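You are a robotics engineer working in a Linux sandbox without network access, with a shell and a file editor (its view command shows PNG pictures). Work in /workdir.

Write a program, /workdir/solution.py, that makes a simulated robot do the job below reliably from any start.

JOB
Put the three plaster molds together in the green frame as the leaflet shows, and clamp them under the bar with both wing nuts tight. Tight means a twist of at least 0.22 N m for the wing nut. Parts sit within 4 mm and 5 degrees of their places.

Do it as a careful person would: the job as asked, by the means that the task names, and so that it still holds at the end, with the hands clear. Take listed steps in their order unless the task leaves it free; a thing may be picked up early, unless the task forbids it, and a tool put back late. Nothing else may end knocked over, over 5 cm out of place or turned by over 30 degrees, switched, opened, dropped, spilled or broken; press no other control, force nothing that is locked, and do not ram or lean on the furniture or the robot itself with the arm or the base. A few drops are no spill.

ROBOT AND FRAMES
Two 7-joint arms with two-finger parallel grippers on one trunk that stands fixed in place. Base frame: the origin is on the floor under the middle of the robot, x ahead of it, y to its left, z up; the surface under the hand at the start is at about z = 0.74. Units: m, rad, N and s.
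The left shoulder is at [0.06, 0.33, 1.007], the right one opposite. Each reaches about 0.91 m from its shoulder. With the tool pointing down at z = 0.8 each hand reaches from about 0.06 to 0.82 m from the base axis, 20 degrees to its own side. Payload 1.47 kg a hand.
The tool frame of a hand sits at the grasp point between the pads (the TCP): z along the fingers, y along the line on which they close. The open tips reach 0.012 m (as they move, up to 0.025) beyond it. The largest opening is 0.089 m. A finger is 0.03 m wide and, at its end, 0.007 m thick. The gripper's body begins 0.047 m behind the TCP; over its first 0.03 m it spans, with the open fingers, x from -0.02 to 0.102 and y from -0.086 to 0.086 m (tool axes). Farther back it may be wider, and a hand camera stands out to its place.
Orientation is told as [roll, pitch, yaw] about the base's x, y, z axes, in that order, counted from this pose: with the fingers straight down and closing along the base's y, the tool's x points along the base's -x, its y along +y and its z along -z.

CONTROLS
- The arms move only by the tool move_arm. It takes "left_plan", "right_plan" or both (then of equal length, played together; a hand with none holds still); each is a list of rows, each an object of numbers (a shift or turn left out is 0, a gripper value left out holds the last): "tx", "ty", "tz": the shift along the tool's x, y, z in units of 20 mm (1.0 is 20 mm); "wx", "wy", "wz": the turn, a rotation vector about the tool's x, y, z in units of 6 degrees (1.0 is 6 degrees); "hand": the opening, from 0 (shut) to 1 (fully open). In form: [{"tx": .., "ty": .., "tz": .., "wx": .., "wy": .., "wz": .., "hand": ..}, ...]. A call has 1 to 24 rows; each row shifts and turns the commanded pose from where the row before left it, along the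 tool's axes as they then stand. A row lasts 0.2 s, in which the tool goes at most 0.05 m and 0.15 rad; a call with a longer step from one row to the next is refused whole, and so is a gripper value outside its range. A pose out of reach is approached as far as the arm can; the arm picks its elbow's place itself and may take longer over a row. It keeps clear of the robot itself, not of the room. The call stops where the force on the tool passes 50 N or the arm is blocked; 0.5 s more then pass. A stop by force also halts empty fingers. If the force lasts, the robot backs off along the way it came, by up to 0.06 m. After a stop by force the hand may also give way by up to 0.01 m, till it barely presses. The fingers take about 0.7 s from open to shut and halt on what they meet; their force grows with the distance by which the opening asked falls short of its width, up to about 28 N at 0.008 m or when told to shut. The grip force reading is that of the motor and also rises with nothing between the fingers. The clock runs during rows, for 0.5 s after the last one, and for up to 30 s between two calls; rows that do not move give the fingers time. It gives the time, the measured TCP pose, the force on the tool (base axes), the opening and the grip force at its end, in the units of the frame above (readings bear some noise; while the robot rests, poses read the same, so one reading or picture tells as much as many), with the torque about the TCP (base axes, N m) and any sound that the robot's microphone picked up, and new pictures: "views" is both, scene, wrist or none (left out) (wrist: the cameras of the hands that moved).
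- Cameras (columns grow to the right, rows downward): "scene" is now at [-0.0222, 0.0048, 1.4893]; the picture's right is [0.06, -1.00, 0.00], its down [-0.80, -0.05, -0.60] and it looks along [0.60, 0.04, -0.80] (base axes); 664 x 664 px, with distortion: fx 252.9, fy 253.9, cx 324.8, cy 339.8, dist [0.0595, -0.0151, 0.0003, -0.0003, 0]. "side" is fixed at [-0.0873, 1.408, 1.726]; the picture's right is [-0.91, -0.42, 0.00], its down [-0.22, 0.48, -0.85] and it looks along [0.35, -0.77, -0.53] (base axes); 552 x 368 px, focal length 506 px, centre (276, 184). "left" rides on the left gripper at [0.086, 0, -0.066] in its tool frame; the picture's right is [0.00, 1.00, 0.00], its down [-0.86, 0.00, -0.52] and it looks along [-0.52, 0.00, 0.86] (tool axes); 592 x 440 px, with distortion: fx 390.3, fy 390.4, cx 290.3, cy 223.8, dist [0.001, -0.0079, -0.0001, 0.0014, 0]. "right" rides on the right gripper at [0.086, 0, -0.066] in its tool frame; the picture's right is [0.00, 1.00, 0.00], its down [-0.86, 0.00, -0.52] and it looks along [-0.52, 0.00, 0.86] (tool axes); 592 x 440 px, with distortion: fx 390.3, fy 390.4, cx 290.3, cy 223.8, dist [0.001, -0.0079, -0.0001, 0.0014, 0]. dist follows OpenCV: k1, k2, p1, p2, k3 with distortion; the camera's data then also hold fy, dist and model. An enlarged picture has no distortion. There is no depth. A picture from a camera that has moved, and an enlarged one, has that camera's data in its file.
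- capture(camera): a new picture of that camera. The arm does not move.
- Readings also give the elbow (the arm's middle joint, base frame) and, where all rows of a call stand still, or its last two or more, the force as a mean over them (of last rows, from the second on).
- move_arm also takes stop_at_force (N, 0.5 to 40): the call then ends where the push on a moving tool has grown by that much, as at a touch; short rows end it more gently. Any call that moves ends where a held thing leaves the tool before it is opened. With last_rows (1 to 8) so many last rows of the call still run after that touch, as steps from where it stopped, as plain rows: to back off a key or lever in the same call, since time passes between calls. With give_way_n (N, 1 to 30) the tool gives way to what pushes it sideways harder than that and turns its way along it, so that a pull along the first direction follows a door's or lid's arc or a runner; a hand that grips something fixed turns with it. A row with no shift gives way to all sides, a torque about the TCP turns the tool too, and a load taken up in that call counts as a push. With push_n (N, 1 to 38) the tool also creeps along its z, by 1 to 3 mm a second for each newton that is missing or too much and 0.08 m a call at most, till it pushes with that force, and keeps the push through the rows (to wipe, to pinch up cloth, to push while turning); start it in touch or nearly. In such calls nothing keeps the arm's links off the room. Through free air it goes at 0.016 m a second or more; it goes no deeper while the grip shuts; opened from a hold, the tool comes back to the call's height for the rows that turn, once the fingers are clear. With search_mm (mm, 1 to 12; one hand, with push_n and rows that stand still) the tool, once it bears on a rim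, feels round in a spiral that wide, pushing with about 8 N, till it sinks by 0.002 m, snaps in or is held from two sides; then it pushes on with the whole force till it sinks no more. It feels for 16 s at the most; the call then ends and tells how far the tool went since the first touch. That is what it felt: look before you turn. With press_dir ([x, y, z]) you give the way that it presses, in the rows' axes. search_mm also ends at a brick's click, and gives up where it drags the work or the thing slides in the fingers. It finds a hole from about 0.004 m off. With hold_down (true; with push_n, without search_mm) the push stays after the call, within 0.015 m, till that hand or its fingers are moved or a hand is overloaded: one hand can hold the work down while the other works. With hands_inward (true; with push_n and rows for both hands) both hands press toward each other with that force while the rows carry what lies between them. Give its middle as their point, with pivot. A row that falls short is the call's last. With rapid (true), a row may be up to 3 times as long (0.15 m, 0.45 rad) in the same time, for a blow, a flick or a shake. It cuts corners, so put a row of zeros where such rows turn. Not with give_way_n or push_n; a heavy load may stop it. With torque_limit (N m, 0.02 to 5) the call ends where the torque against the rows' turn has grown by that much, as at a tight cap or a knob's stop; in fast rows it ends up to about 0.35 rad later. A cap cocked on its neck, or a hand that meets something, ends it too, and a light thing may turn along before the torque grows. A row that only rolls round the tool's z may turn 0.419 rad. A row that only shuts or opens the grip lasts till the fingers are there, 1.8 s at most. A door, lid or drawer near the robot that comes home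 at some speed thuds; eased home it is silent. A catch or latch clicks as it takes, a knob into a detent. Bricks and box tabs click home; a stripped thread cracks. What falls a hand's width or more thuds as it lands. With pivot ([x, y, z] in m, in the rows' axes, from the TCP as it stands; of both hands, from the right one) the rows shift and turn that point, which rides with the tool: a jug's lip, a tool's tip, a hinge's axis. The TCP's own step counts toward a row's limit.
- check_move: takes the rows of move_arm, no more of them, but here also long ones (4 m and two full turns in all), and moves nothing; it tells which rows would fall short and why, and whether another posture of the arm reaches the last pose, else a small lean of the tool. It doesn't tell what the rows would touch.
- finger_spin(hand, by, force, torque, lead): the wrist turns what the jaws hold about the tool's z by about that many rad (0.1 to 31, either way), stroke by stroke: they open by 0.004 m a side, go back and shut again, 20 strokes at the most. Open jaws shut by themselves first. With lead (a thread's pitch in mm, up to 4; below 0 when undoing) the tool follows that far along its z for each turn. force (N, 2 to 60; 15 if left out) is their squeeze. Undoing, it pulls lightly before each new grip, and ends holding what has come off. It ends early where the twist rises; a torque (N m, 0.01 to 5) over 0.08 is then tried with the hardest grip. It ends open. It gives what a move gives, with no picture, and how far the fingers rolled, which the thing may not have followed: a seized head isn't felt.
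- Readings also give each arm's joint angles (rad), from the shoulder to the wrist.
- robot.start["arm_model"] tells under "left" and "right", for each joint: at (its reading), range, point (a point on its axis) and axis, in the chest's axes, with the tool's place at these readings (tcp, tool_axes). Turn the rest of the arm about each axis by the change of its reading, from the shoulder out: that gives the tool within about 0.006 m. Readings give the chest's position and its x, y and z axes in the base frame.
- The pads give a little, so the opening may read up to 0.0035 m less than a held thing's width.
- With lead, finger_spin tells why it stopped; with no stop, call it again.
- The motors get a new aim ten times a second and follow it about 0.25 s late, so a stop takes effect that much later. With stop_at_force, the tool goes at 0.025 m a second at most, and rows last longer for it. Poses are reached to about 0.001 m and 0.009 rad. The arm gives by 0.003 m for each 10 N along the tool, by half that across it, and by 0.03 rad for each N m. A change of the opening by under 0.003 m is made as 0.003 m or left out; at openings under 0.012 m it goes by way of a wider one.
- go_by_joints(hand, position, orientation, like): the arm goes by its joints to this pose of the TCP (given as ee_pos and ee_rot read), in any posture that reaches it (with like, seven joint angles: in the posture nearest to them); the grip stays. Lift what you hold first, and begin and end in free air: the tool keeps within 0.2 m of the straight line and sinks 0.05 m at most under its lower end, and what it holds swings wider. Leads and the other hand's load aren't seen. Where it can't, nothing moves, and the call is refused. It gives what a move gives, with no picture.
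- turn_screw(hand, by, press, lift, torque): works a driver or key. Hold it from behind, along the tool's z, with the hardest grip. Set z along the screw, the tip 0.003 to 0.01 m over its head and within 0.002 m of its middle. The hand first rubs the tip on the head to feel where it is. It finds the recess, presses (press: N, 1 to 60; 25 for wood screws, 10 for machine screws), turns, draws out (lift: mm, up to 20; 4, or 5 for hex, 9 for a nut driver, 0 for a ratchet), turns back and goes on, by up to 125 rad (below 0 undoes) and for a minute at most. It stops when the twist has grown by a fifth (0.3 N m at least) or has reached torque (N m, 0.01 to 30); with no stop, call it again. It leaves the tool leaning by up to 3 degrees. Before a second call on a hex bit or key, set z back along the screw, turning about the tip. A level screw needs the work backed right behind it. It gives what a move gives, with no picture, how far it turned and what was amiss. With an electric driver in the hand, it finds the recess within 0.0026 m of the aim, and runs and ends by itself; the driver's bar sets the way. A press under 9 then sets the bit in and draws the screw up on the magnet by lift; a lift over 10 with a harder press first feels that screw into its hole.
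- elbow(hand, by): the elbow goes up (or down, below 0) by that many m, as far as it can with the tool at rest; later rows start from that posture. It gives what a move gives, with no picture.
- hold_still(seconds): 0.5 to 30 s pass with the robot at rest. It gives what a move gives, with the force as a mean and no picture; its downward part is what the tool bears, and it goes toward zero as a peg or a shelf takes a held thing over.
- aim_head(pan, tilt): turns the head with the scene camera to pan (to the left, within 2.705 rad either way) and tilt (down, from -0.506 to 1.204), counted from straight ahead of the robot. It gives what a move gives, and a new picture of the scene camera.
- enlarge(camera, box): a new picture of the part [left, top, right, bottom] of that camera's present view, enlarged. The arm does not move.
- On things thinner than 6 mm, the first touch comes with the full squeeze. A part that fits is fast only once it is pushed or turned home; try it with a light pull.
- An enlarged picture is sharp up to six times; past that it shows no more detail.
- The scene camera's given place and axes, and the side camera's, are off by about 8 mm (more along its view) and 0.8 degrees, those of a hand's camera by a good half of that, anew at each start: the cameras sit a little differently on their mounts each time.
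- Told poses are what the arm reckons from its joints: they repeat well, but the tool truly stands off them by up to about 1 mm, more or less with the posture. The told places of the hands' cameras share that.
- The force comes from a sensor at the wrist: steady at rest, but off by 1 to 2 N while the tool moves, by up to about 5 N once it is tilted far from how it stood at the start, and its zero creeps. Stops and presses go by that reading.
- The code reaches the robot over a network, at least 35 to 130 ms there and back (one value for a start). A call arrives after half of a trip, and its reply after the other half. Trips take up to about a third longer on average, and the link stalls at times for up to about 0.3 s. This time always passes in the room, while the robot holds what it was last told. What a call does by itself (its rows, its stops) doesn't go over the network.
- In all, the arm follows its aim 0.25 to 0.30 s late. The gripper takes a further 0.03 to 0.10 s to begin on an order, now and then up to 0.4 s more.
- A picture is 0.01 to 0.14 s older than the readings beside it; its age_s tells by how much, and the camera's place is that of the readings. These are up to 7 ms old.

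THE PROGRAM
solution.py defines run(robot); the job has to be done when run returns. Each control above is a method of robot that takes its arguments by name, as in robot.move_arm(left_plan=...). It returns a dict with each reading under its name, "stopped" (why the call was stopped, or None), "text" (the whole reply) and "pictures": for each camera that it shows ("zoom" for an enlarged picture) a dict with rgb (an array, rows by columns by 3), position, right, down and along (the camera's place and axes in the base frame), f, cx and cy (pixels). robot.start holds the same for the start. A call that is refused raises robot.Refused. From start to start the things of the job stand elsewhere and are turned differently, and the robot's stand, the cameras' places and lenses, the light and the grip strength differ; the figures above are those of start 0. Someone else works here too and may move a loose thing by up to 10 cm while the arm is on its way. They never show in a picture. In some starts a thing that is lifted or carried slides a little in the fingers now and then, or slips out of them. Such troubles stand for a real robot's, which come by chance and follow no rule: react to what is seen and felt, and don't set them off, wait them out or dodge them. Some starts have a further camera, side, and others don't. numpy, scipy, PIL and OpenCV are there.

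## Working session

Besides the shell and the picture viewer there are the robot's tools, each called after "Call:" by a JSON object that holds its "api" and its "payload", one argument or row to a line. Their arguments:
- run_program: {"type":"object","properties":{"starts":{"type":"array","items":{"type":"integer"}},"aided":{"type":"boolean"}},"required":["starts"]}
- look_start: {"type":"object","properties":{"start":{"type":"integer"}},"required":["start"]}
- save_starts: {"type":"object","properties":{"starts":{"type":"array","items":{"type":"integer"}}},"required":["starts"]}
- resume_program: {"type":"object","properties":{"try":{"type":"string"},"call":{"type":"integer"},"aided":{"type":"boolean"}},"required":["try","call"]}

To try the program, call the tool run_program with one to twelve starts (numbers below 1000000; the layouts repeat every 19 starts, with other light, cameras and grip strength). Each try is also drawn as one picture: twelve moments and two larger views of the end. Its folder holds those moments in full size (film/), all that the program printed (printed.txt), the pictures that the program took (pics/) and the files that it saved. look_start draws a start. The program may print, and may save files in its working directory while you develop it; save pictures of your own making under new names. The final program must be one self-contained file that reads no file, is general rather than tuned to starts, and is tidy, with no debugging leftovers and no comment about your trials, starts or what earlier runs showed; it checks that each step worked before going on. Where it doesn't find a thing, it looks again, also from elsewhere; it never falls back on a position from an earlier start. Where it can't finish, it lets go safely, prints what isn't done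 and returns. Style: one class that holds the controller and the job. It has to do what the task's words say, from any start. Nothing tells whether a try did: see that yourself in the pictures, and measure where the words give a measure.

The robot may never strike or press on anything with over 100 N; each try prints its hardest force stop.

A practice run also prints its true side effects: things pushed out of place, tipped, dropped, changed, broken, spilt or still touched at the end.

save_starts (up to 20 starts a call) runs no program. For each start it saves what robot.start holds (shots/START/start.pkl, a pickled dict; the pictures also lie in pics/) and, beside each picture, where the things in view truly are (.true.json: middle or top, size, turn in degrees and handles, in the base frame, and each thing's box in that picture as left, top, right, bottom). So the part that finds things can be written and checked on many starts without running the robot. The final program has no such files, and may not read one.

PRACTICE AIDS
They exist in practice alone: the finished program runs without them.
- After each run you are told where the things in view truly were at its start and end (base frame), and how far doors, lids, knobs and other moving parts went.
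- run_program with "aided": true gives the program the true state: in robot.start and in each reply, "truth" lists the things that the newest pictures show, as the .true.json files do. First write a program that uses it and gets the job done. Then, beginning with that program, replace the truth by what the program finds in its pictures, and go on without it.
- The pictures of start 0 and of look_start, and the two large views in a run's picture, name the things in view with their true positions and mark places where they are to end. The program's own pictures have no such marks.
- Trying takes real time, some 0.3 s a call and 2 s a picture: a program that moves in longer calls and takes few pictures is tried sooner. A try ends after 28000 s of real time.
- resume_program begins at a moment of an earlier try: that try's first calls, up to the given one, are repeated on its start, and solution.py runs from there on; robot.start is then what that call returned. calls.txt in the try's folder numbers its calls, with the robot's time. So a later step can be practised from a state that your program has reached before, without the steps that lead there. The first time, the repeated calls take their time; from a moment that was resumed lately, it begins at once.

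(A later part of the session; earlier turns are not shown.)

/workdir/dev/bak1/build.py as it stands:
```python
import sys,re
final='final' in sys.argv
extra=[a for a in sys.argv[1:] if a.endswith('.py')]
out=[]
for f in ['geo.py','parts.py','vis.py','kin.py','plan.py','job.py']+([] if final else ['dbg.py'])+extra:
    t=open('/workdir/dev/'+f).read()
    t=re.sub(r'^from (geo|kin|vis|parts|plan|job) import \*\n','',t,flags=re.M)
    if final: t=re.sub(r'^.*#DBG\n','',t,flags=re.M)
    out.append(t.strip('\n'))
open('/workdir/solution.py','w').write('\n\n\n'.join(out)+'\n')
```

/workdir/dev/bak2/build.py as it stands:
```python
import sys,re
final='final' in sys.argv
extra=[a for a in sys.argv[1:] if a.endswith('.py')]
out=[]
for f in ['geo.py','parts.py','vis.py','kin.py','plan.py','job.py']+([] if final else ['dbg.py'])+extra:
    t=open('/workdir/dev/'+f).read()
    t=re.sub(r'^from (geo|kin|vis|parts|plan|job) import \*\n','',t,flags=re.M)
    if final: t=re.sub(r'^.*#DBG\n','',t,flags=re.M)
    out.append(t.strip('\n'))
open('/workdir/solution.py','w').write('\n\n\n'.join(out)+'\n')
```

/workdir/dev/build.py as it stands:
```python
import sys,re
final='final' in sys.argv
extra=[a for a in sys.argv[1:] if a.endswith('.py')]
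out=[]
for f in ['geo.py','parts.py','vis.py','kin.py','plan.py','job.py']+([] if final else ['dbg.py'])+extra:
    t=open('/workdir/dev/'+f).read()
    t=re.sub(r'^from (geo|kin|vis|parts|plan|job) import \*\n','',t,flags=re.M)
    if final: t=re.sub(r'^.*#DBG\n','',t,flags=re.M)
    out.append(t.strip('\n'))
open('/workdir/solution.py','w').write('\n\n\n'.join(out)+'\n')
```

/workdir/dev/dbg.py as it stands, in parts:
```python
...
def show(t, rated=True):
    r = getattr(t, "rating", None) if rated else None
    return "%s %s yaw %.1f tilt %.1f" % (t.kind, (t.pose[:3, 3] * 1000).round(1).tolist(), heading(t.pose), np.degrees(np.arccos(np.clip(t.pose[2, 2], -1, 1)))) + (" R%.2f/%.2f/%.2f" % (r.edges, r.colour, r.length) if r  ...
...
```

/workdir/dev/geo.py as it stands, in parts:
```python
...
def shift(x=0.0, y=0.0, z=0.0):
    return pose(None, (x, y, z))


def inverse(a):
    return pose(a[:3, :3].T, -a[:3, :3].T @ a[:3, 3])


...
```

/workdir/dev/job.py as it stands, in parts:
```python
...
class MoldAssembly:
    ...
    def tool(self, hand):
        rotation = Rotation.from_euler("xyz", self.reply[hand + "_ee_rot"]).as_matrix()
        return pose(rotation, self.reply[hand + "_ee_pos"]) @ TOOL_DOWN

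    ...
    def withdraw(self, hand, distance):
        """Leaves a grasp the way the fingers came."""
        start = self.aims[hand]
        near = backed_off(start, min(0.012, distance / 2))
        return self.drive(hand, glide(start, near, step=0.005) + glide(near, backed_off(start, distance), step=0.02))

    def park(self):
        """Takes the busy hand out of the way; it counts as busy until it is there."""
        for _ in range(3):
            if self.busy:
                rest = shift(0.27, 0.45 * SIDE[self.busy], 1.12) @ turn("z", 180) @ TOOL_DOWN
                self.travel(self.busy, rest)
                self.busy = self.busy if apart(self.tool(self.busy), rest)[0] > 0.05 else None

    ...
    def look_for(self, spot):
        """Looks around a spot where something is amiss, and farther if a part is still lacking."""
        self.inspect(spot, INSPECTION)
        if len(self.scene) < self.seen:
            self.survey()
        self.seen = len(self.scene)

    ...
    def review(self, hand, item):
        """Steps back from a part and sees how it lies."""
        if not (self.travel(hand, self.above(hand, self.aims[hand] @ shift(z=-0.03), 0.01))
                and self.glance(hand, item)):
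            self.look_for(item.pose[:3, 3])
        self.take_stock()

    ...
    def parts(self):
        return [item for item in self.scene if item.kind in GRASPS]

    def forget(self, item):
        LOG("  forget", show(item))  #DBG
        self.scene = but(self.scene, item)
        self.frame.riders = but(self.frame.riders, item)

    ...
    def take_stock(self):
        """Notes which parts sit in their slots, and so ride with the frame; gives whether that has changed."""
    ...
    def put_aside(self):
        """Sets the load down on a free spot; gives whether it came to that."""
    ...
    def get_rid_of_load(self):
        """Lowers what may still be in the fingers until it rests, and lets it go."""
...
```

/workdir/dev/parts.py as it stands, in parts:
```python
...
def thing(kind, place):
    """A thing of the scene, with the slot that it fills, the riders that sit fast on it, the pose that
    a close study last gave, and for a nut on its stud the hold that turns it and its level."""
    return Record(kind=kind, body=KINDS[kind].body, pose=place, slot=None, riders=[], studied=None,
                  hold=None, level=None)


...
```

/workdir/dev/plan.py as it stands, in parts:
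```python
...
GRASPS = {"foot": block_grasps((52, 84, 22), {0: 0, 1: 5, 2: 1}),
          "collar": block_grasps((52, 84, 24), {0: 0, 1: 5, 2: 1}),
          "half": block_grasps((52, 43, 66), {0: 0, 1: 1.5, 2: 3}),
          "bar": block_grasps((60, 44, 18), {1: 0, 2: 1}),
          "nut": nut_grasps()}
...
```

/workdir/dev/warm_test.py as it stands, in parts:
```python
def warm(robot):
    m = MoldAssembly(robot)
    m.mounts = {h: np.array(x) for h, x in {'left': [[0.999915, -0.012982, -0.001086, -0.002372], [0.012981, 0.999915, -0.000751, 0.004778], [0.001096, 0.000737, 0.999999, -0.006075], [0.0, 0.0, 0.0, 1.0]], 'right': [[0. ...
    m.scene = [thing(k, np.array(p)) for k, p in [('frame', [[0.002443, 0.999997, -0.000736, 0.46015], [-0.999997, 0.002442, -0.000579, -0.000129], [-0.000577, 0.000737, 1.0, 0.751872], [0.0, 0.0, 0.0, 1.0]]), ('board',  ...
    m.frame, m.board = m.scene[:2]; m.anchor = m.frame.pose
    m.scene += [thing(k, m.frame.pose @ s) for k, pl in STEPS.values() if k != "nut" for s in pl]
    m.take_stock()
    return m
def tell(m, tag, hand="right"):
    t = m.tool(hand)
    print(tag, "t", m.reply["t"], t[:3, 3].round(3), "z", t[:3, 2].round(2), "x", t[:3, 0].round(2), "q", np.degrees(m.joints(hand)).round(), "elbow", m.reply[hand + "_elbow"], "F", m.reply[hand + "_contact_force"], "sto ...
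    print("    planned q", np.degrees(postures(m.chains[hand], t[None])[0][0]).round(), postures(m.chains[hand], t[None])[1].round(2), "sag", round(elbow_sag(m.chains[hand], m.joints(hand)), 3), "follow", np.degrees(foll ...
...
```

```bash
cd /workdir/dev; sed -n 420,830p job.py
```

```text
    # ------------------------------------------------------------ handling

    def is_holding(self, hand, width, slack=0.006):
        return abs(self.opening(hand) - width) < slack and self.opening(hand) > 0.0015

    def approach(self, item, hold):
        """Brings the open fingers near a part and takes a close look; gives whether it is there."""
        self.grip(hold.hand, hold.width + 0.014)
        return (self.travel(hold.hand, self.above(hold.hand, bearing(item) @ hold.tool @ shift(z=-0.085), 0.01))
                and self.glance(hold.hand, item))

    def take(self, item, hold):
        """Closes the fingers on a part, from the floor up if it lies low; gives whether they hold it."""
        hand, site, tool = hold.hand, self.site(item), bearing(item) @ hold.tool
        depths = {gap: depth_in(site.tight, carried(tool, hand_skin(hold.width, gap))) for gap in (0.007, 0.005, GAP)}
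        LOG("  depths", [round(1000 * float(v), 1) for v in depths.values()])  #DBG
        if depths[GAP] > 0.002:
            return False
        gap = next(gap for gap, depth in depths.items() if depth < depths[GAP] + MM or depth < -0.003)
        if gap < 0.007:
            self.grip(hand, hold.width + 2 * gap)
        if not self.travel(hand, backed_off(tool, 0.04), close=True):
            return False
        if depths[GAP] > -0.005 and not hold.final:
            self.feel(hand, backed_off(tool, depths[GAP] - 0.003), 3.0, 0.014)
            growth = (finger_tip(hold.width) - finger_tip(hold.width + 2 * gap)) * -tool[2, 2]
            LOG("  floor at", round(1000 * (self.tool(hand)[2, 3] - tool[2, 3]), 1), round(growth * 1000, 1))  #DBG
            self.drive(hand, [backed_off(self.aims[hand], growth + MM * hold.rough)])
        else:
            self.feel(hand, tool)
        if apart(self.tool(hand), tool)[0] < 0.007 and self.tool(hand)[2, 3] < tool[2, 3] + 0.004:
            self.grip(hand, 0.0)
            error = (inverse(tool) @ self.tool(hand))[:3, 3]
            LOG("  width", self.opening(hand), round(hold.width, 4), (1000 * error).round(1))  #DBG
            if self.is_holding(hand, hold.width, 0.03 if hold.rough else 0.004):
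                seat = inverse(tool) @ item.pose if hold.rough else inverse(hold.tool)
                self.load = Record(item=item, hand=hand, seat=shift(-error[0], 0, -error[2]) @ seat,
                                   width=round(self.opening(hand), 3), play=0.5 if hold.final else 6.0)
                return True
            self.grip(hand, hold.width + 2 * gap)
        self.withdraw(hand, 0.06)
        return False

    def let_go(self):
        """Opens the fingers as far as there is room, and withdraws."""
        hand, item = self.load.hand, self.load.item
        width = round(self.opening(hand), 3)
        roomy = depth_in(self.site(item).easy, carried(self.tool(hand), hand_skin(width))) < 0
        item.pose, self.load = self.tool(hand) @ self.load.seat, None
        self.grip(hand, width + (0.016 if roomy else 0.008))
        self.withdraw(hand, 0.05)

    def check_load(self):
        """Sees how the part sits in the fingers; gives whether it is still there."""
        load = self.load
        if not self.is_holding(load.hand, load.width) or not self.glance(load.hand, load.item):
            return False
        load.seat = inverse(self.tool(load.hand)) @ load.item.pose
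        return True

    def is_loaded(self):
        """Whether the fingers still hold the part, be it turned and so at another width."""
        load = self.load
        if not self.is_holding(load.hand, load.width):
            self.grip(load.hand, 0.0)
            load.width = round(self.opening(load.hand), 3)
            LOG("  width now", load.width)  #DBG
        return self.is_holding(load.hand, load.width)

    def present_hold(self):
        return Record(hand=self.load.hand, tool=inverse(self.load.seat), width=self.load.width, cost=0.0)

    def set_down(self, move):
        """Lowers the load on to the board and lets it go; gives whether it came to that. If the part
        doesn't sit in the fingers as planned, the move is planned anew."""
        load, hand = self.load, self.load.hand
        for fresh in (False, True):
            tool = move.target @ move.hold.tool
            if not (self.travel(hand, self.above(hand, shift(z=0.025) @ tool, 0.012))
                    and self.is_holding(hand, load.width)):
                return False
            self.check_load()
            as_planned = alike(load.item.kind, load.seat, inverse(move.hold.tool), 0.005, 7)
            better = not (as_planned or fresh) and move.by(self.present_hold())
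            if not better:
                break
            move = better
            LOG("  anew", round(move.cost, 1), move.target[:3, 3].round(3), round(lean_of(move.target @ move.hold.tool)))  #DBG
        self.feel(hand, shift(z=BOARD - 0.006 - lowest(load.item.body, tool @ load.seat)) @ tool, 3.0, 0.018)
        LOG("  down at", (1000 * (self.tool(hand) @ self.load.seat - move.target)[:3, 3]).round(1))  #DBG
        self.let_go()
        load.item.pose = move.rest if as_planned else load.item.pose
        return True

    def put_aside(self):
        """Sets the load down on a free spot; gives whether it came to that."""
        load, site = self.load, self.site(self.load.item)
        if not self.is_loaded():
            return False
        load.item.pose = self.tool(load.hand) @ load.seat
        move = move_aside(site, self.chains, free_spots(site, load.item), load.item, [self.present_hold()])
        LOG("  aside", move and move.target[:3, 3].round(3))  #DBG
        return move is not None and self.set_down(move)

    def tool_for(self, move, aside=0.0, up=0.0):
        """The tool pose that has the load in its slot, or so far aside and up from there."""
        return self.goal_in(move.item.kind, move.slot) @ shift(0, aside, up) @ move.spin @ inverse(self.load.seat)

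    def line_up(self, move, aside, lead):
        """Brings the load over its slot, by what the camera sees of both; gives whether it is there."""
        hand, load, below = self.load.hand, self.load, but(self.frame.riders, self.load.item)
        for _ in range(4):
            if not (self.check_load() and all(self.sits_in(item, item.slot) for item in below)):
                return False
            if load.item.kind == "nut":
                if not alike("nut", load.seat, inverse(move.hold.tool), 0.008, 7):
                    return False
                load.seat = hung_straight(load.seat, move.hold.tool)
            level = self.tool_for(move, aside, lead)
            if depth_in(self.site(load.item).top, carried(self.tool_for(move), hand_skin(load.width))) > MM:
                return False
            gaps = np.abs(offset_of(self.tool(hand), level))
            if (gaps < (0.005, 0.005, 0.012, 0.03, 0.03, 0.03)).all():
                return True
            raised = shift(z=max(0.0, self.aims[hand][2, 3] - level[2, 3])) @ level
            self.drive(hand, glide(self.aims[hand], raised) + glide(raised, level), stop_at_force=6.0)
        return False

    def lower(self, hand, seated, lead, forces):
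        """Lowers the load from over a pose until it rests; gives how far over that pose it does."""
        self.poise(hand, shift(z=lead - 0.003) @ seated)
        LOG("  poised", (offset_of(self.tool(hand), shift(z=lead - 0.003) @ seated) * np.repeat([1000, 57.3], 3)).round(1))  #DBG
        for force in forces:
            self.feel(hand, shift(z=-0.005) @ seated, force, 0.013)
            LOG("  height", (offset_of(self.tool(hand), seated) * np.repeat([1000, 57.3], 3)).round(1))  #DBG
            if self.tool(hand)[2, 3] - seated[2, 3] < HOME:
                break
        return self.tool(hand)[2, 3] - seated[2, 3]

    def insert(self, move):
        """Seats the load in its slot, and leaves the fingers on it; gives whether it went home. A mold's
        first half goes in clear of the recess's rim and then slides to it; the second comes from outside."""
        hand, kind = self.load.hand, move.item.kind
        if kind == "nut":
            joints = postures(self.chains[hand], (move.target @ inverse(self.load.seat))[None])[0][0]
            move.spin = move.spin @ turn("z", np.degrees(self.chains[hand].sense * joints[6]) + 90)
        paired = any(item.kind == "half" and item.slot[0, 3] == move.slot[0, 3] for item in self.frame.riders)
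        aside, entry = (0.0, 0.0) if kind != "half" else (0.004, 0.4 * MM) if paired else (-1.5 * MM, -1.5 * MM)
        lead = 0.036 if kind == "bar" else 0.012
        if not self.travel(hand, self.above(hand, self.tool_for(move, aside, lead), 0.01)):
            return False
        for x, y in RETRIES:
            if not self.line_up(move, aside, lead):
                return False
            across, zero = unit(self.aims[hand][:3, 1] * (1, 1, 0)), self.reply[hand + "_contact_force"][2]
            seated = shift(*x * np.cross(across, UP) + y * across) @ self.tool_for(move, entry)
            height = self.lower(hand, seated, lead, (4.0,) if kind == "nut" else (6.0, 10.0))
            if kind == "nut" and not -1.5 * MM < height < 2.2 * MM:
                self.load.seat = shift(z=height - 0.5 * MM) @ self.load.seat
            elif self.start_thread(hand, zero) if kind == "nut" else height < HOME:
                if entry < 0:
                    raised = shift(z=0.5 * MM) @ self.aims[hand]
                    way = (self.tool_for(move, 0.3 * MM) - self.tool_for(move, entry))[:3, 3]
                    self.drive(hand, [raised] + glide(raised, shift(*way) @ raised, step=MM), stop_at_force=4.0)
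                return True
            clear = 0.06 if kind == "bar" else max(lead, height + 0.005)
            self.drive(hand, glide(self.aims[hand], shift(z=clear) @ seated, step=0.005))
        return False

    def deliver(self, move):
        """Takes the load to its slot or to its spot on the board, and leaves it; gives whether it got there."""
        hand, item = self.load.hand, move.item
        if move.sliding:
            self.feel(hand, shift(z=MM) @ move.target @ inverse(self.load.seat), slow=0.0)
            self.let_go()
            return True
        if not self.drive(hand, glide(self.aims[hand], shift(z=0.015) @ self.aims[hand], step=0.005)):
            return False
        if not move.final:
            return self.set_down(move)
        if not self.insert(move):
            return False
        if item.kind == "nut":
            item.slot, item.hold, item.level = move.slot, move.hold, BOARD + move.slot[2, 3] - PITCH / 2
            self.run_down(hand, move.hold)
        self.misses = []
        self.let_go()
        return True

    def carry_out(self, move):
        """Makes a move and sees how the part then lies; where something is amiss, it looks around."""
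        hand, item, known = move.hold.hand, move.item, move.item.pose
        LOG("MOVE", show(item, False), hand, "final" if move.final else "park", round(move.cost, 1), "w", round(move.hold.width, 4), "rough" * move.hold.rough, "lean", round(lean_of(item.pose @ move.hold.tool)), round(lean_of(move.target @ move.hold.tool)), "to", move.target[:3, 3].round(3), "t", self.reply["t"])  #DBG
        if not self.approach(item, move.hold):
            print("A %s isn't seen where it was; looking for it." % item.kind)
            self.misses.append(bearing(item) @ move.hold.tool)
            self.look_for(item.pose[:3, 3])
        elif self.take_stock() or not alike(item.kind, known, item.pose, 0.012, 12):
            print("Things lie otherwise than was thought; planning anew.")
        elif not self.take(item, move.hold):
            print("A %s wasn't gripped; trying anew." % item.kind)
            self.misses.append(bearing(item) @ move.hold.tool)
            self.review(hand, item)
            if len(self.misses) % 3 == 0:
                self.look_for(item.pose[:3, 3])
        elif self.deliver(move):
            self.review(hand, item)
            if move.final and item.kind != "nut": LOG("  misfit", (np.array(self.misfit(item, move.slot)) * (1000, 1000, 1)).round(1))  #DBG
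        else:
            self.misses.append(move.target @ move.hold.tool)
            if self.put_aside():
                print("A %s didn't go to its place, and was put aside." % item.kind)
                self.review(hand, item)
                self.look_for(move.target[:3, 3])
            else:
                spot = self.tool(hand)[:3, 3]
                self.get_rid_of_load()
                self.forget(item)
                self.look_for(spot)

    def get_rid_of_load(self):
        """Lowers what may still be in the fingers until it rests, and lets it go."""
        hand, kind = self.load.hand, self.load.item.kind
        if self.is_loaded():
            print("A %s is left where the hand stands." % kind)
            self.feel(hand, shift(z=TABLE - self.aims[hand][2, 3]) @ self.aims[hand], 4.0)
            self.let_go()
        else:
            print("A %s slipped out of the fingers." % kind)
            self.load = None
            self.withdraw(hand, 0.06)

    # ------------------------------------------------------------ screwing

    def roll(self, hand, degrees, pace, pitch=0.0, axis=np.eye(4), **options):
        """Turns the tool about its own axis or one beside it, so many degrees a row; gives whether
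        nothing stopped it."""
        start = self.aims[hand]
        poses = [start @ axis @ turn("z", a) @ shift(z=pitch * a / 360) @ inverse(axis)
                 for a in np.linspace(0, degrees, int(abs(degrees) / pace) + 2)[1:]]
        self.aims[hand] = poses[-1]
        return self.send(hand, rows_of(start, poses), **options)

    def stroke_left(self, hand):
        """How far (degrees) the wrist can still turn a nut clockwise."""
        return 150 - np.degrees(self.chains[hand].sense * self.joints(hand)[6])

    def wind(self, hand, degrees, pace, **options):
        """Turns a nut along its thread and keeps count of its level; gives whether nothing stopped it."""
        before = self.stroke_left(hand)
        free = self.roll(hand, degrees, pace, PITCH, **options)
        self.load.item.level -= PITCH * (before - self.stroke_left(hand)) / 360
        return free

    def start_thread(self, hand, zero):
        """Turns a nut on to its stud under a light push; gives whether it then bears a pull."""
        axis = shift(*self.load.seat[:2, 3])
        self.roll(hand, 180, 8, axis=axis, push_n=4)
        start = self.tool(hand)
        for _ in range(8):
            self.send(hand, [{"tz": -0.06}, {}, {}])
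            pull = zero - self.reply[hand + "_contact_force"][2]
            LOG("  pull", round(pull, 1), (1000 * (self.tool(hand) - start)[:3, 3]).round(1))  #DBG
            if pull > 3.5 or self.tool(hand)[2, 3] - start[2, 3] > 0.003:
                break
        self.aims[hand] = shift(z=0.3 * MM * pull) @ self.tool(hand)
        if pull > 3.5:
            self.drive(hand, [start])
        else:
            self.roll(hand, -180, 8, axis=axis)
        return pull > 3.5

    def regrip(self, hand, degrees=-180):
        """Lets go of a nut's wings and takes them again half a turn off."""
        height = self.load.item.level + self.load.item.hold.tool[2, 3]
        self.grip(hand, 0.058)
        self.roll(hand, degrees, 23)
        self.aims[hand] = self.tool(hand)
        self.drive(hand, [shift(z=height - self.aims[hand][2, 3]) @ self.aims[hand]])
        self.grip(hand, 0.0)
        LOG("  regrip", self.opening(hand), np.round(self.reply[hand + "_contact_force"], 1), np.round(self.reply[hand + "_ft_torque"], 3), self.tool(hand)[:3, 3].round(4), round(height, 4))  #DBG
        if not self.is_holding(hand, self.load.width):
            raise RuntimeError("the fingers lost a wing nut on its stud")

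    def screw(self, hand, degrees, limit):
        """Screws the nut in the fingers on, stroke by stroke; gives whether the twist stayed under the limit."""
        while degrees > 0:
            if self.stroke_left(hand) < min(degrees, 90):
                self.regrip(hand)
            stroke = min(degrees, self.stroke_left(hand))
            if not self.wind(hand, stroke, 16, torque_limit=limit):
                return False
            degrees -= stroke
        return True

    def run_down(self, hand, hold):
        """Takes a started nut by its middle, and screws it down to a little over the bar."""
        centred, self.load.seat = self.aims[hand] @ self.load.seat @ hold.tool, inverse(hold.tool)
        self.grip(hand, 0.058)
        self.drive(hand, [centred])
        self.regrip(hand)
        self.screw(hand, 1440, 0.15)

    def twist(self, hand, zero, torque):
        """Turns a nut that is down, step by step, until it resists with the torque."""
        turned, felt = 0.0, [0.0] * 3
        while np.mean(felt[-3:]) < torque:
            step = np.clip((torque - felt[-1]) / 0.025, 2, min(15, 2 + turned / 2))
            if not self.screw(hand, step, 0.6):
                break
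            turned += step
            felt.append(self.reply[hand + "_ft_torque"][2] - zero)
            if turned > 900:
                raise RuntimeError("a wing nut doesn't get tight")
        LOG("  twisted", torque, round(zero, 3), round(turned, 1), np.round(felt[3:], 2))  #DBG

    def take_screwed(self, nut):
        """Takes a nut on its stud by the wings; gives the hand, and what its torque reads with no load."""
        hand, nut.pose = nut.hold.hand, shift(z=nut.level - nut.pose[2, 3]) @ nut.pose
        holds = [Record(**dict(vars(nut.hold), tool=spin @ nut.hold.tool)) for spin in KINDS["nut"].spins]
        LOG("DRAW", show(nut, False), hand, "t", self.reply["t"])  #DBG
        for _ in range(4):
            angles = postures(self.chains[hand], np.array([nut.pose @ hold.tool for hold in holds]))[0][:, 6]
            hold = holds[np.abs(self.chains[hand].sense * angles + 0.6).argmin()]
            if self.approach(nut, hold):
                zero = np.mean([self.robot.hold_still(seconds=0.5)[hand + "_ft_torque"][2] for _ in range(5)])
                if self.take(nut, hold):
                    return hand, zero
            self.look_for(nut.pose[:3, 3])
        raise RuntimeError("a wing nut can't be taken on its stud")

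    def tighten(self):
        """Finds where each nut meets the bar, then draws them down in turns, so that the bar stays level."""
        first, second = sorted((item for item in self.parts() if item.kind == "nut"),
                               key=lambda nut: nut.hold.hand != self.busy)
        for nut, slack in ((first, 150), (second, 45)):
            hand, _ = self.take_screwed(nut)
            if self.screw(hand, 3000, 0.12):
                raise RuntimeError("a wing nut doesn't come down on the bar")
            if self.stroke_left(hand) + slack > 315:
                self.regrip(hand, 180)
            self.wind(hand, -slack, 20)
            self.let_go()
        for nut, torque in ((first, 0.15), (second, 0.24), (first, 0.33), (second, 0.33)):
            self.twist(*self.take_screwed(nut), torque)
            self.let_go()
        LOG("nuts at", [round(1000 * float(nut.level - BOARD), 1) for nut in (first, second)])  #DBG
        if max(first.level, second.level) > BOARD + 0.146:
            raise RuntimeError("a wing nut has jammed over the bar")

    # ------------------------------------------------------------ the whole

    def assemble(self):
        fresh = True
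        for _ in range(90):
            steps = self.open_slots()
            if not steps:
                return
            _, kind, places = steps[0]
            if kind == "nut":
                self.study_nuts()
            move = self.choose(kind, places)
            if move:
                self.carry_out(move)
            elif fresh:
                raise RuntimeError("no way was found to go on with the " + steps[0][0])
            else:
                self.survey()
            fresh = move is None
        raise RuntimeError("too many tries")

    def run(self):
        try:
            for hand in SIDE:
                self.make_room_for(hand)
                self.drive(hand, glide(self.aims[hand], shift(z=1.12 - self.aims[hand][2, 3]) @ self.aims[hand]))
            self.survey()
            self.seen = len(self.scene)
            self.assemble()
            self.tighten()
            print("The molds are together and clamped.")
        except Exception as trouble:
            import traceback; LOG(traceback.format_exc())  #DBG
            steps = [name for name, _, _ in self.open_slots()] if self.frame else list(STEPS)
            print("Stopped, as %s. Not done: %s." % (trouble, ", ".join(steps + ["tightening"])))
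            if self.load:
                self.get_rid_of_load()
        self.park()
        STATE(self)  #DBG


def run(robot):
    MoldAssembly(robot).run()
```

```bash
cd /workdir/dev; cp warm163.py warm_test.py; cat >> warm_test.py <<'EOF'
def run(robot):
    m = warm(robot)
    m.busy = "right"
    tell(m, "start")
    nut = thing("nut", shift(0.293, 0.087, 0.829))
    m.scene.append(nut)
    m.take_stock()
    hold = [g for g in GRASPS["nut"] if abs(g.width - 0.046) < 0.003][0]
    m.load = Record(item=nut, hand="right", seat=inverse(hold.tool), width=0.046, play=6.0)
    spot = m.tool("right")[:3, 3]
    if m.put_aside():
        print("put aside")
        m.review("right", nut)
    else:
        m.get_rid_of_load()
        m.forget(nut)
    tell(m, "after")
    m.look_for(np.array([0.3, 0.1, 0.76]))
    tell(m, "after look"); tell(m, "after look", "left")
    for item in m.parts(): print(show(item))
    m.park()
    tell(m, "parked"); tell(m, "parked", "left")
EOF
python build.py warm_test.py; grep -n "def thing" -A8 *.py | head -30; grep -n "GRASPS" parts.py plan.py | head
```

```text
final_backup_1.py:275:def thing(kind, place):
final_backup_1.py-276-    """A thing of the scene, with the slot that it fills, the riders that sit fast on it, the pose that
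final_backup_1.py-277-    a close study last gave, and for a nut on its stud the hold that turns it and its level."""
final_backup_1.py-278-    return Record(kind=kind, body=KINDS[kind].body, pose=place, slot=None, riders=[], studied=None,
final_backup_1.py-279-                  hold=None, level=None)
final_backup_1.py-280-
final_backup_1.py-281-
final_backup_1.py-282-def set_pose(item, place):
final_backup_1.py-283-    for rider in item.riders:
--
final_backup_2.py:275:def thing(kind, place):
final_backup_2.py-276-    """A thing of the scene, with the slot that it fills, the riders that sit fast on it, the pose that
final_backup_2.py-277-    a close study last gave, and for a nut on its stud the hold that turns it and its level."""
final_backup_2.py-278-    return Record(kind=kind, body=KINDS[kind].body, pose=place, slot=None, riders=[], studied=None,
final_backup_2.py-279-                  hold=None, level=None)
final_backup_2.py-280-
final_backup_2.py-281-
final_backup_2.py-282-def set_pose(item, place):
final_backup_2.py-283-    for rider in item.riders:
--
final_backup_3.py:278:def thing(kind, place):
final_backup_3.py-279-    """A thing of the scene, with the slot that it fills, the riders that sit fast on it, the pose that
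final_backup_3.py-280-    a close study last gave, and for a nut on its stud the hold that turns it and its level."""
final_backup_3.py-281-    return Record(kind=kind, body=KINDS[kind].body, pose=place, slot=None, riders=[], studied=None,
final_backup_3.py-282-                  hold=None, level=None)
final_backup_3.py-283-
final_backup_3.py-284-
final_backup_3.py-285-def set_pose(item, place):
final_backup_3.py-286-    for rider in item.riders:
--
plan.py:202:GRASPS = {"foot": block_grasps((52, 84, 22), {0: 0, 1: 5, 2: 1}),
plan.py:391:    final = by_either_hand(grasp for grasp in GRASPS[item.kind] if grasp.final)
plan.py:405:                  for hold in on_bare_table(item, rest @ turn("x", slant), by_either_hand(GRASPS[item.kind]))]
```

Call:
{"api": "resume_program", "payload": {
  "try": "047_start163",
  "call": 458
}}

```text
start 163: the program ran to its end; ended at 1159 s after 22 calls; force stops 0; side effects: none; picture: runs/051_start163/film.png
truly, at the start (base frame, m): mold foot middle [0.515, 0.335, 0.763], turned -90.0 degrees; mold half middle [0.543, 0.219, 0.785], turned 142.0 degrees; mold half middle [0.551, -0.223, 0.785], turned 67.0 degrees; mold collar middle [0.538, -0.337, 0.764], turned 0.0 degrees; mold foot middle [0.4, 0.335, 0.763], turned -90.0 degrees; mold half middle [0.393, 0.242, 0.785], turned -154.0 degrees; mold half middle [0.433, -0.231, 0.785], turned -175.0 degrees; mold collar middle [0.385, -0.352, 0.764], turned 1.0 degrees; mold foot middle [0.266, 0.295, 0.763], turned -173.0 degrees; mold half middle [0.268, 0.193, 0.785], turned 71.0 degrees; mold half middle [0.3, -0.23, 0.785], turned 168.0 degrees; mold collar middle [0.303, -0.383, 0.764], turned 6.0 degrees; clamp bar middle [0.34, 0.0,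 0.761], turned -90.0 degrees; wing nut middle [0.254, 0.075, 0.759], turned 43.0 degrees; wing nut middle [0.268, -0.088, 0.759], turned -136.0 degrees; mold frame middle [0.46, 0.0, 0.821], turned -90.0 degrees
truly, at the end (base frame, m): mold foot middle [0.46, 0.0, 0.773], turned -90.0 degrees; mold half middle [0.441, 0.0, 0.812], turned 90.0 degrees; mold half middle [0.48, 0.089, 0.812], turned -90.0 degrees; mold collar middle [0.461, -0.087, 0.853], turned -90.0 degrees; mold foot middle [0.46, 0.089, 0.773], turned -90.0 degrees; mold half middle [0.441, 0.089, 0.812], turned 90.0 degrees; mold half middle [0.481, -0.087, 0.812], turned -90.0 degrees; mold collar middle [0.461, 0.088, 0.853], turned -90.0 degrees; mold foot middle [0.461, -0.087, 0.773], turned 90.0 degrees; mold half middle [0.481, 0.001, 0.812], turned -90.0 degrees; mold half middle [0.441, -0.087, 0.812], turned 90.0 degrees; mold collar middle [0.461, 0.001, 0.853], turned 90.0 degrees; clamp bar middle [0.46, -0.001, 0.874], turned -90.0 degrees; wing nut middle [0.324, 0.192, 0.76], turned -35.0 degrees; wing nut middle [0.459, 0.15, 0.896], turned -115.0 degrees
start t 1105.1 [0.305 0.066 0.853] z [-0.04  0.72 -0.69] x [-0.03  0.69  0.72] q [  25.    1.   27.  145.   98.   28. -130.] elbow [0.0991, -0.2859, 1.2989] F [-1.5, -0.1, -0.2] stopped None
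    planned q [  54.    1.   -2.  145.   98.   28. -129.] [0.35] sag 0.0 follow [  25.    1.   27.  145.   98.   28. -129.]
put aside
after t 1120.3 [0.344 0.15  0.857] z [-0.08  0.82 -0.57] x [-0.02  0.57  0.82] q [  24.   18.   28.  128.  101.   30. -136.] elbow [0.1711, -0.2521, 1.2721] F [-1.6, -0.5, 0.2] stopped None
    planned q [  42.   16.    9.  128.  102.   35. -134.] [0.45] sag 0.001 follow [  27.   17.   25.  128.  101.   31. -135.]
after look t 1147.6 [ 0.271 -0.45   1.12 ] z [-0.  0. -1.] x [ 1.  0. -0.] q [-32. -44.   1. 128.   1.  96. -31.] elbow [-0.0801, -0.2409, 1.2541] F [0.2, -0.3, -0.2] stopped None
    planned q [-30. -44.  -0. 128.   0.  96. -30.] [0.83] sag 0.0 follow [-31. -44.   1. 128.   1.  96. -31.]
after look t 1147.6 [0.291 0.155 0.967] z [-0.02  0.1  -0.99] x [-0.17  0.98  0.1 ] q [ 28. -33.  10. 146.   2.  71. 136.] elbow [-0.047, 0.377, 1.2811] F [0.4, 0.4, 0.6] stopped None
    planned q [ 40. -33.  -0. 146.  -4.  71. 141.] [0.33] sag 0.001 follow [ 31. -33.   8. 146.   0.  71. 137.]
foot [459.0, 87.6, 772.9] yaw -89.9 tilt 0.0
foot [459.3, -0.4, 772.9] yaw -89.9 tilt 0.0
foot [459.5, -88.4, 772.8] yaw -89.9 tilt 0.0
half [480.0, 87.7, 811.9] yaw -89.9 tilt 0.0
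half [480.2, -0.3, 811.9] yaw -89.9 tilt 0.0
half [480.5, -88.3, 811.8] yaw -89.9 tilt 0.0
half [438.0, 87.6, 811.9] yaw 90.1 tilt 0.0
half [438.2, -0.4, 811.9] yaw 90.1 tilt 0.0
half [438.5, -88.4, 811.8] yaw 90.1 tilt 0.0
collar [459.0, 87.6, 852.9] yaw -89.9 tilt 0.0
collar [459.2, -0.4, 852.9] yaw -89.9 tilt 0.0
collar [459.4, -88.4, 852.8] yaw -89.9 tilt 0.0
bar [459.2, -0.4, 873.9] yaw -89.9 tilt 0.0
nut [323.4, 191.0, 759.9] yaw -35.4 tilt 97.3
parked t 1159.0 [ 0.271 -0.45   1.12 ] z [-0.  0. -1.] x [ 1.  0. -0.] q [-32. -44.   1. 128.   1.  96. -31.] elbow [-0.0801, -0.2409, 1.2541] F [0.2, -0.5, 0.1] stopped None
    planned q [-30. -44.  -0. 128.   0.  96. -30.] [0.83] sag 0.0 follow [-31. -44.   1. 128.   1.  96. -31.]
parked t 1159.0 [0.27 0.45 1.12] z [-0. -0. -1.] x [ 1. -0. -0.] q [-16. -45.  -8. 128.  -5.  97. -22.] elbow [-0.103, 0.2891, 1.252] F [0.3, 0.7, 0.7] stopped None
    planned q [-30. -44.   0. 128.   0.  96. -30.] [0.83] sag 0.001 follow [-21. -44.  -5. 128.  -3.  96. -25.]
```

```bash
cd /workdir/dev; cp warm163.py warm_test.py; cat >> warm_test.py <<'EOF'
def run(robot):
    m = warm(robot)
    m.busy = "right"
    tell(m, "start")
    m.withdraw("right", 0.06)
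    tell(m, "withdrawn")
    m.look_for(np.array([0.3, 0.1, 0.76]))
    tell(m, "after look"); tell(m, "after look", "left")
    for item in m.parts(): print(show(item))
    m.park()
    tell(m, "parked"); tell(m, "parked", "left")
EOF
python build.py warm_test.py
```

```text
(no output)
```

Call:
{"api": "resume_program", "payload": {
  "try": "047_start163",
  "call": 458
}}

```text
start 163: the program ran to its end; ended at 1146 s after 13 calls; force stops 0; side effects: mold nut is still touched; picture: runs/052_start163/film.png
truly, at the start (base frame, m): mold foot middle [0.515, 0.335, 0.763], turned -90.0 degrees; mold half middle [0.543, 0.219, 0.785], turned 142.0 degrees; mold half middle [0.551, -0.223, 0.785], turned 67.0 degrees; mold collar middle [0.538, -0.337, 0.764], turned 0.0 degrees; mold foot middle [0.4, 0.335, 0.763], turned -90.0 degrees; mold half middle [0.393, 0.242, 0.785], turned -154.0 degrees; mold half middle [0.433, -0.231, 0.785], turned -175.0 degrees; mold collar middle [0.385, -0.352, 0.764], turned 1.0 degrees; mold foot middle [0.266, 0.295, 0.763], turned -173.0 degrees; mold half middle [0.268, 0.193, 0.785], turned 71.0 degrees; mold half middle [0.3, -0.23, 0.785], turned 168.0 degrees; mold collar middle [0.303, -0.383, 0.764], turned 6.0 degrees; clamp bar middle [0.34, 0.0, 0.761], turned -90.0 degrees; wing nut middle [0.254, 0.075, 0.759], turned 43.0 degrees; wing nut middle [0.268, -0.088, 0.759], turned -136.0 degrees; mold frame middle [0.46, 0.0, 0.821], turned -90.0 degrees
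truly, at the end (base frame, m): mold foot middle [0.46, 0.0, 0.773], turned -90.0 degrees; mold half middle [0.441, 0.0, 0.812], turned 90.0 degrees; mold half middle [0.48, 0.089, 0.812], turned -90.0 degrees; mold collar middle [0.461, -0.087, 0.853], turned -90.0 degrees; mold foot middle [0.46, 0.089, 0.773], turned -90.0 degrees; mold half middle [0.441, 0.089, 0.812], turned 90.0 degrees; mold half middle [0.481, -0.087, 0.812], turned -90.0 degrees; mold collar middle [0.461, 0.088, 0.853], turned -90.0 degrees; mold foot middle [0.461, -0.087, 0.773], turned 90.0 degrees; mold half middle [0.481, 0.001, 0.812], turned -90.0 degrees; mold half middle [0.441, -0.087, 0.812], turned 90.0 degrees; mold collar middle [0.461, 0.001, 0.853], turned 90.0 degrees; clamp bar middle [0.46, -0.001, 0.874], turned -90.0 degrees; wing nut middle [0.268, -0.438, 1.089], turned -89.0 degrees; wing nut middle [0.459, 0.15, 0.896], turned -115.0 degrees
start t 1105.1 [0.305 0.066 0.853] z [-0.04  0.72 -0.69] x [-0.03  0.69  0.72] q [  25.    1.   27.  145.   98.   28. -130.] elbow [0.0991, -0.2859, 1.2989] F [-1.5, -0.1, -0.2] stopped None
    planned q [  54.    1.   -2.  145.   98.   28. -129.] [0.35] sag 0.0 follow [  25.    1.   27.  145.   98.   28. -129.]
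withdrawn t 1107.2 [0.306 0.066 0.914] z [-0.03  0.72 -0.69] x [-0.03  0.69  0.72] q [  25.  -10.   26.  146.   85.   32. -112.] elbow [0.0478, -0.3098, 1.3041] F [-1.3, 0.0, -0.5] stopped None
    planned q [  57.   -9.   -5.  146.   82.   28. -112.] [0.33] sag 0.0 follow [  26.  -10.   25.  146.   85.   32. -112.]
after look t 1132.9 [ 0.271 -0.449  1.121] z [ 0. -0. -1.] x [ 1. -0.  0.] q [-30. -44.   0. 128.   0.  96. -30.] elbow [-0.0841, -0.246, 1.2539] F [-0.2, -0.3, -0.5] stopped None
    planned q [-29. -44.  -0. 128.  -0.  96. -29.] [0.82] sag 0.0 follow [-30. -44.   0. 128.   0.  96. -30.]
after look t 1132.9 [0.29  0.156 0.967] z [-0.02  0.1  -0.99] x [-0.18  0.98  0.1 ] q [ 21. -34.  17. 146.   5.  72. 133.] elbow [-0.0601, 0.3591, 1.278] F [0.4, 0.5, 0.5] stopped None
    planned q [ 40. -33.  -0. 146.  -4.  71. 142.] [0.33] sag 0.003 follow [ 26. -33.  12. 146.   3.  71. 135.]
foot [458.9, 87.9, 772.9] yaw -89.9 tilt 0.0
foot [459.1, -0.1, 772.9] yaw -89.9 tilt 0.0
foot [459.3, -88.1, 772.8] yaw -89.9 tilt 0.0
half [479.9, 88.0, 811.9] yaw -89.9 tilt 0.0
half [480.1, -0.0, 811.9] yaw -89.9 tilt 0.0
half [480.3, -88.0, 811.8] yaw -89.9 tilt 0.0
half [437.9, 87.9, 811.9] yaw 90.1 tilt 0.0
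half [438.1, -0.1, 811.9] yaw 90.1 tilt 0.0
half [438.3, -88.1, 811.8] yaw 90.1 tilt 0.0
collar [458.8, 87.9, 852.9] yaw -89.9 tilt 0.0
collar [459.1, -0.1, 852.9] yaw -89.9 tilt 0.0
collar [459.3, -88.1, 852.8] yaw -89.9 tilt 0.0
bar [459.1, -0.1, 873.9] yaw -89.9 tilt 0.0
parked t 1145.5 [ 0.271 -0.449  1.121] z [ 0. -0. -1.] x [ 1. -0.  0.] q [-30. -44.   0. 128.   0.  96. -30.] elbow [-0.0841, -0.246, 1.2539] F [0.2, -0.3, -0.7] stopped None
    planned q [-30. -44.  -0. 128.  -0.  96. -29.] [0.82] sag 0.0 follow [-30. -44.   0. 128.   0.  96. -30.]
parked t 1145.5 [0.27 0.45 1.12] z [ 0. -0. -1.] x [ 1.  0. -0.] q [ -5. -46. -14. 128. -10.  98. -16.] elbow [-0.116, 0.3271, 1.247] F [0.6, 0.6, 0.7] stopped None
    planned q [-30. -44.   0. 128.   0.  96. -30.] [0.82] sag 0.005 follow [-13. -45.  -9. 128.  -6.  97. -20.]
```

```bash
cd /workdir/dev; python build.py final; awk 'length>120' ../solution.py | head; python /tmp/unused.py; grep -n "LOG\|DBG\|SAVE\|STATE\|open(" ../solution.py | head; python -c "import ast;ast.parse(open('/workdir/solution.py').read())"; wc -l ../solution.py; cp ../solution.py final_backup_6.py; mkdir -p /tmp/old6; cp geo.py parts.py vis.py kin.py plan.py job.py /tmp/old6/; diff final_backup_5.py final_backup_6.py | wc -l
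```

```text
unused ['__init__']
undefined {'trouble'}
2273 ../solution.py
48
```

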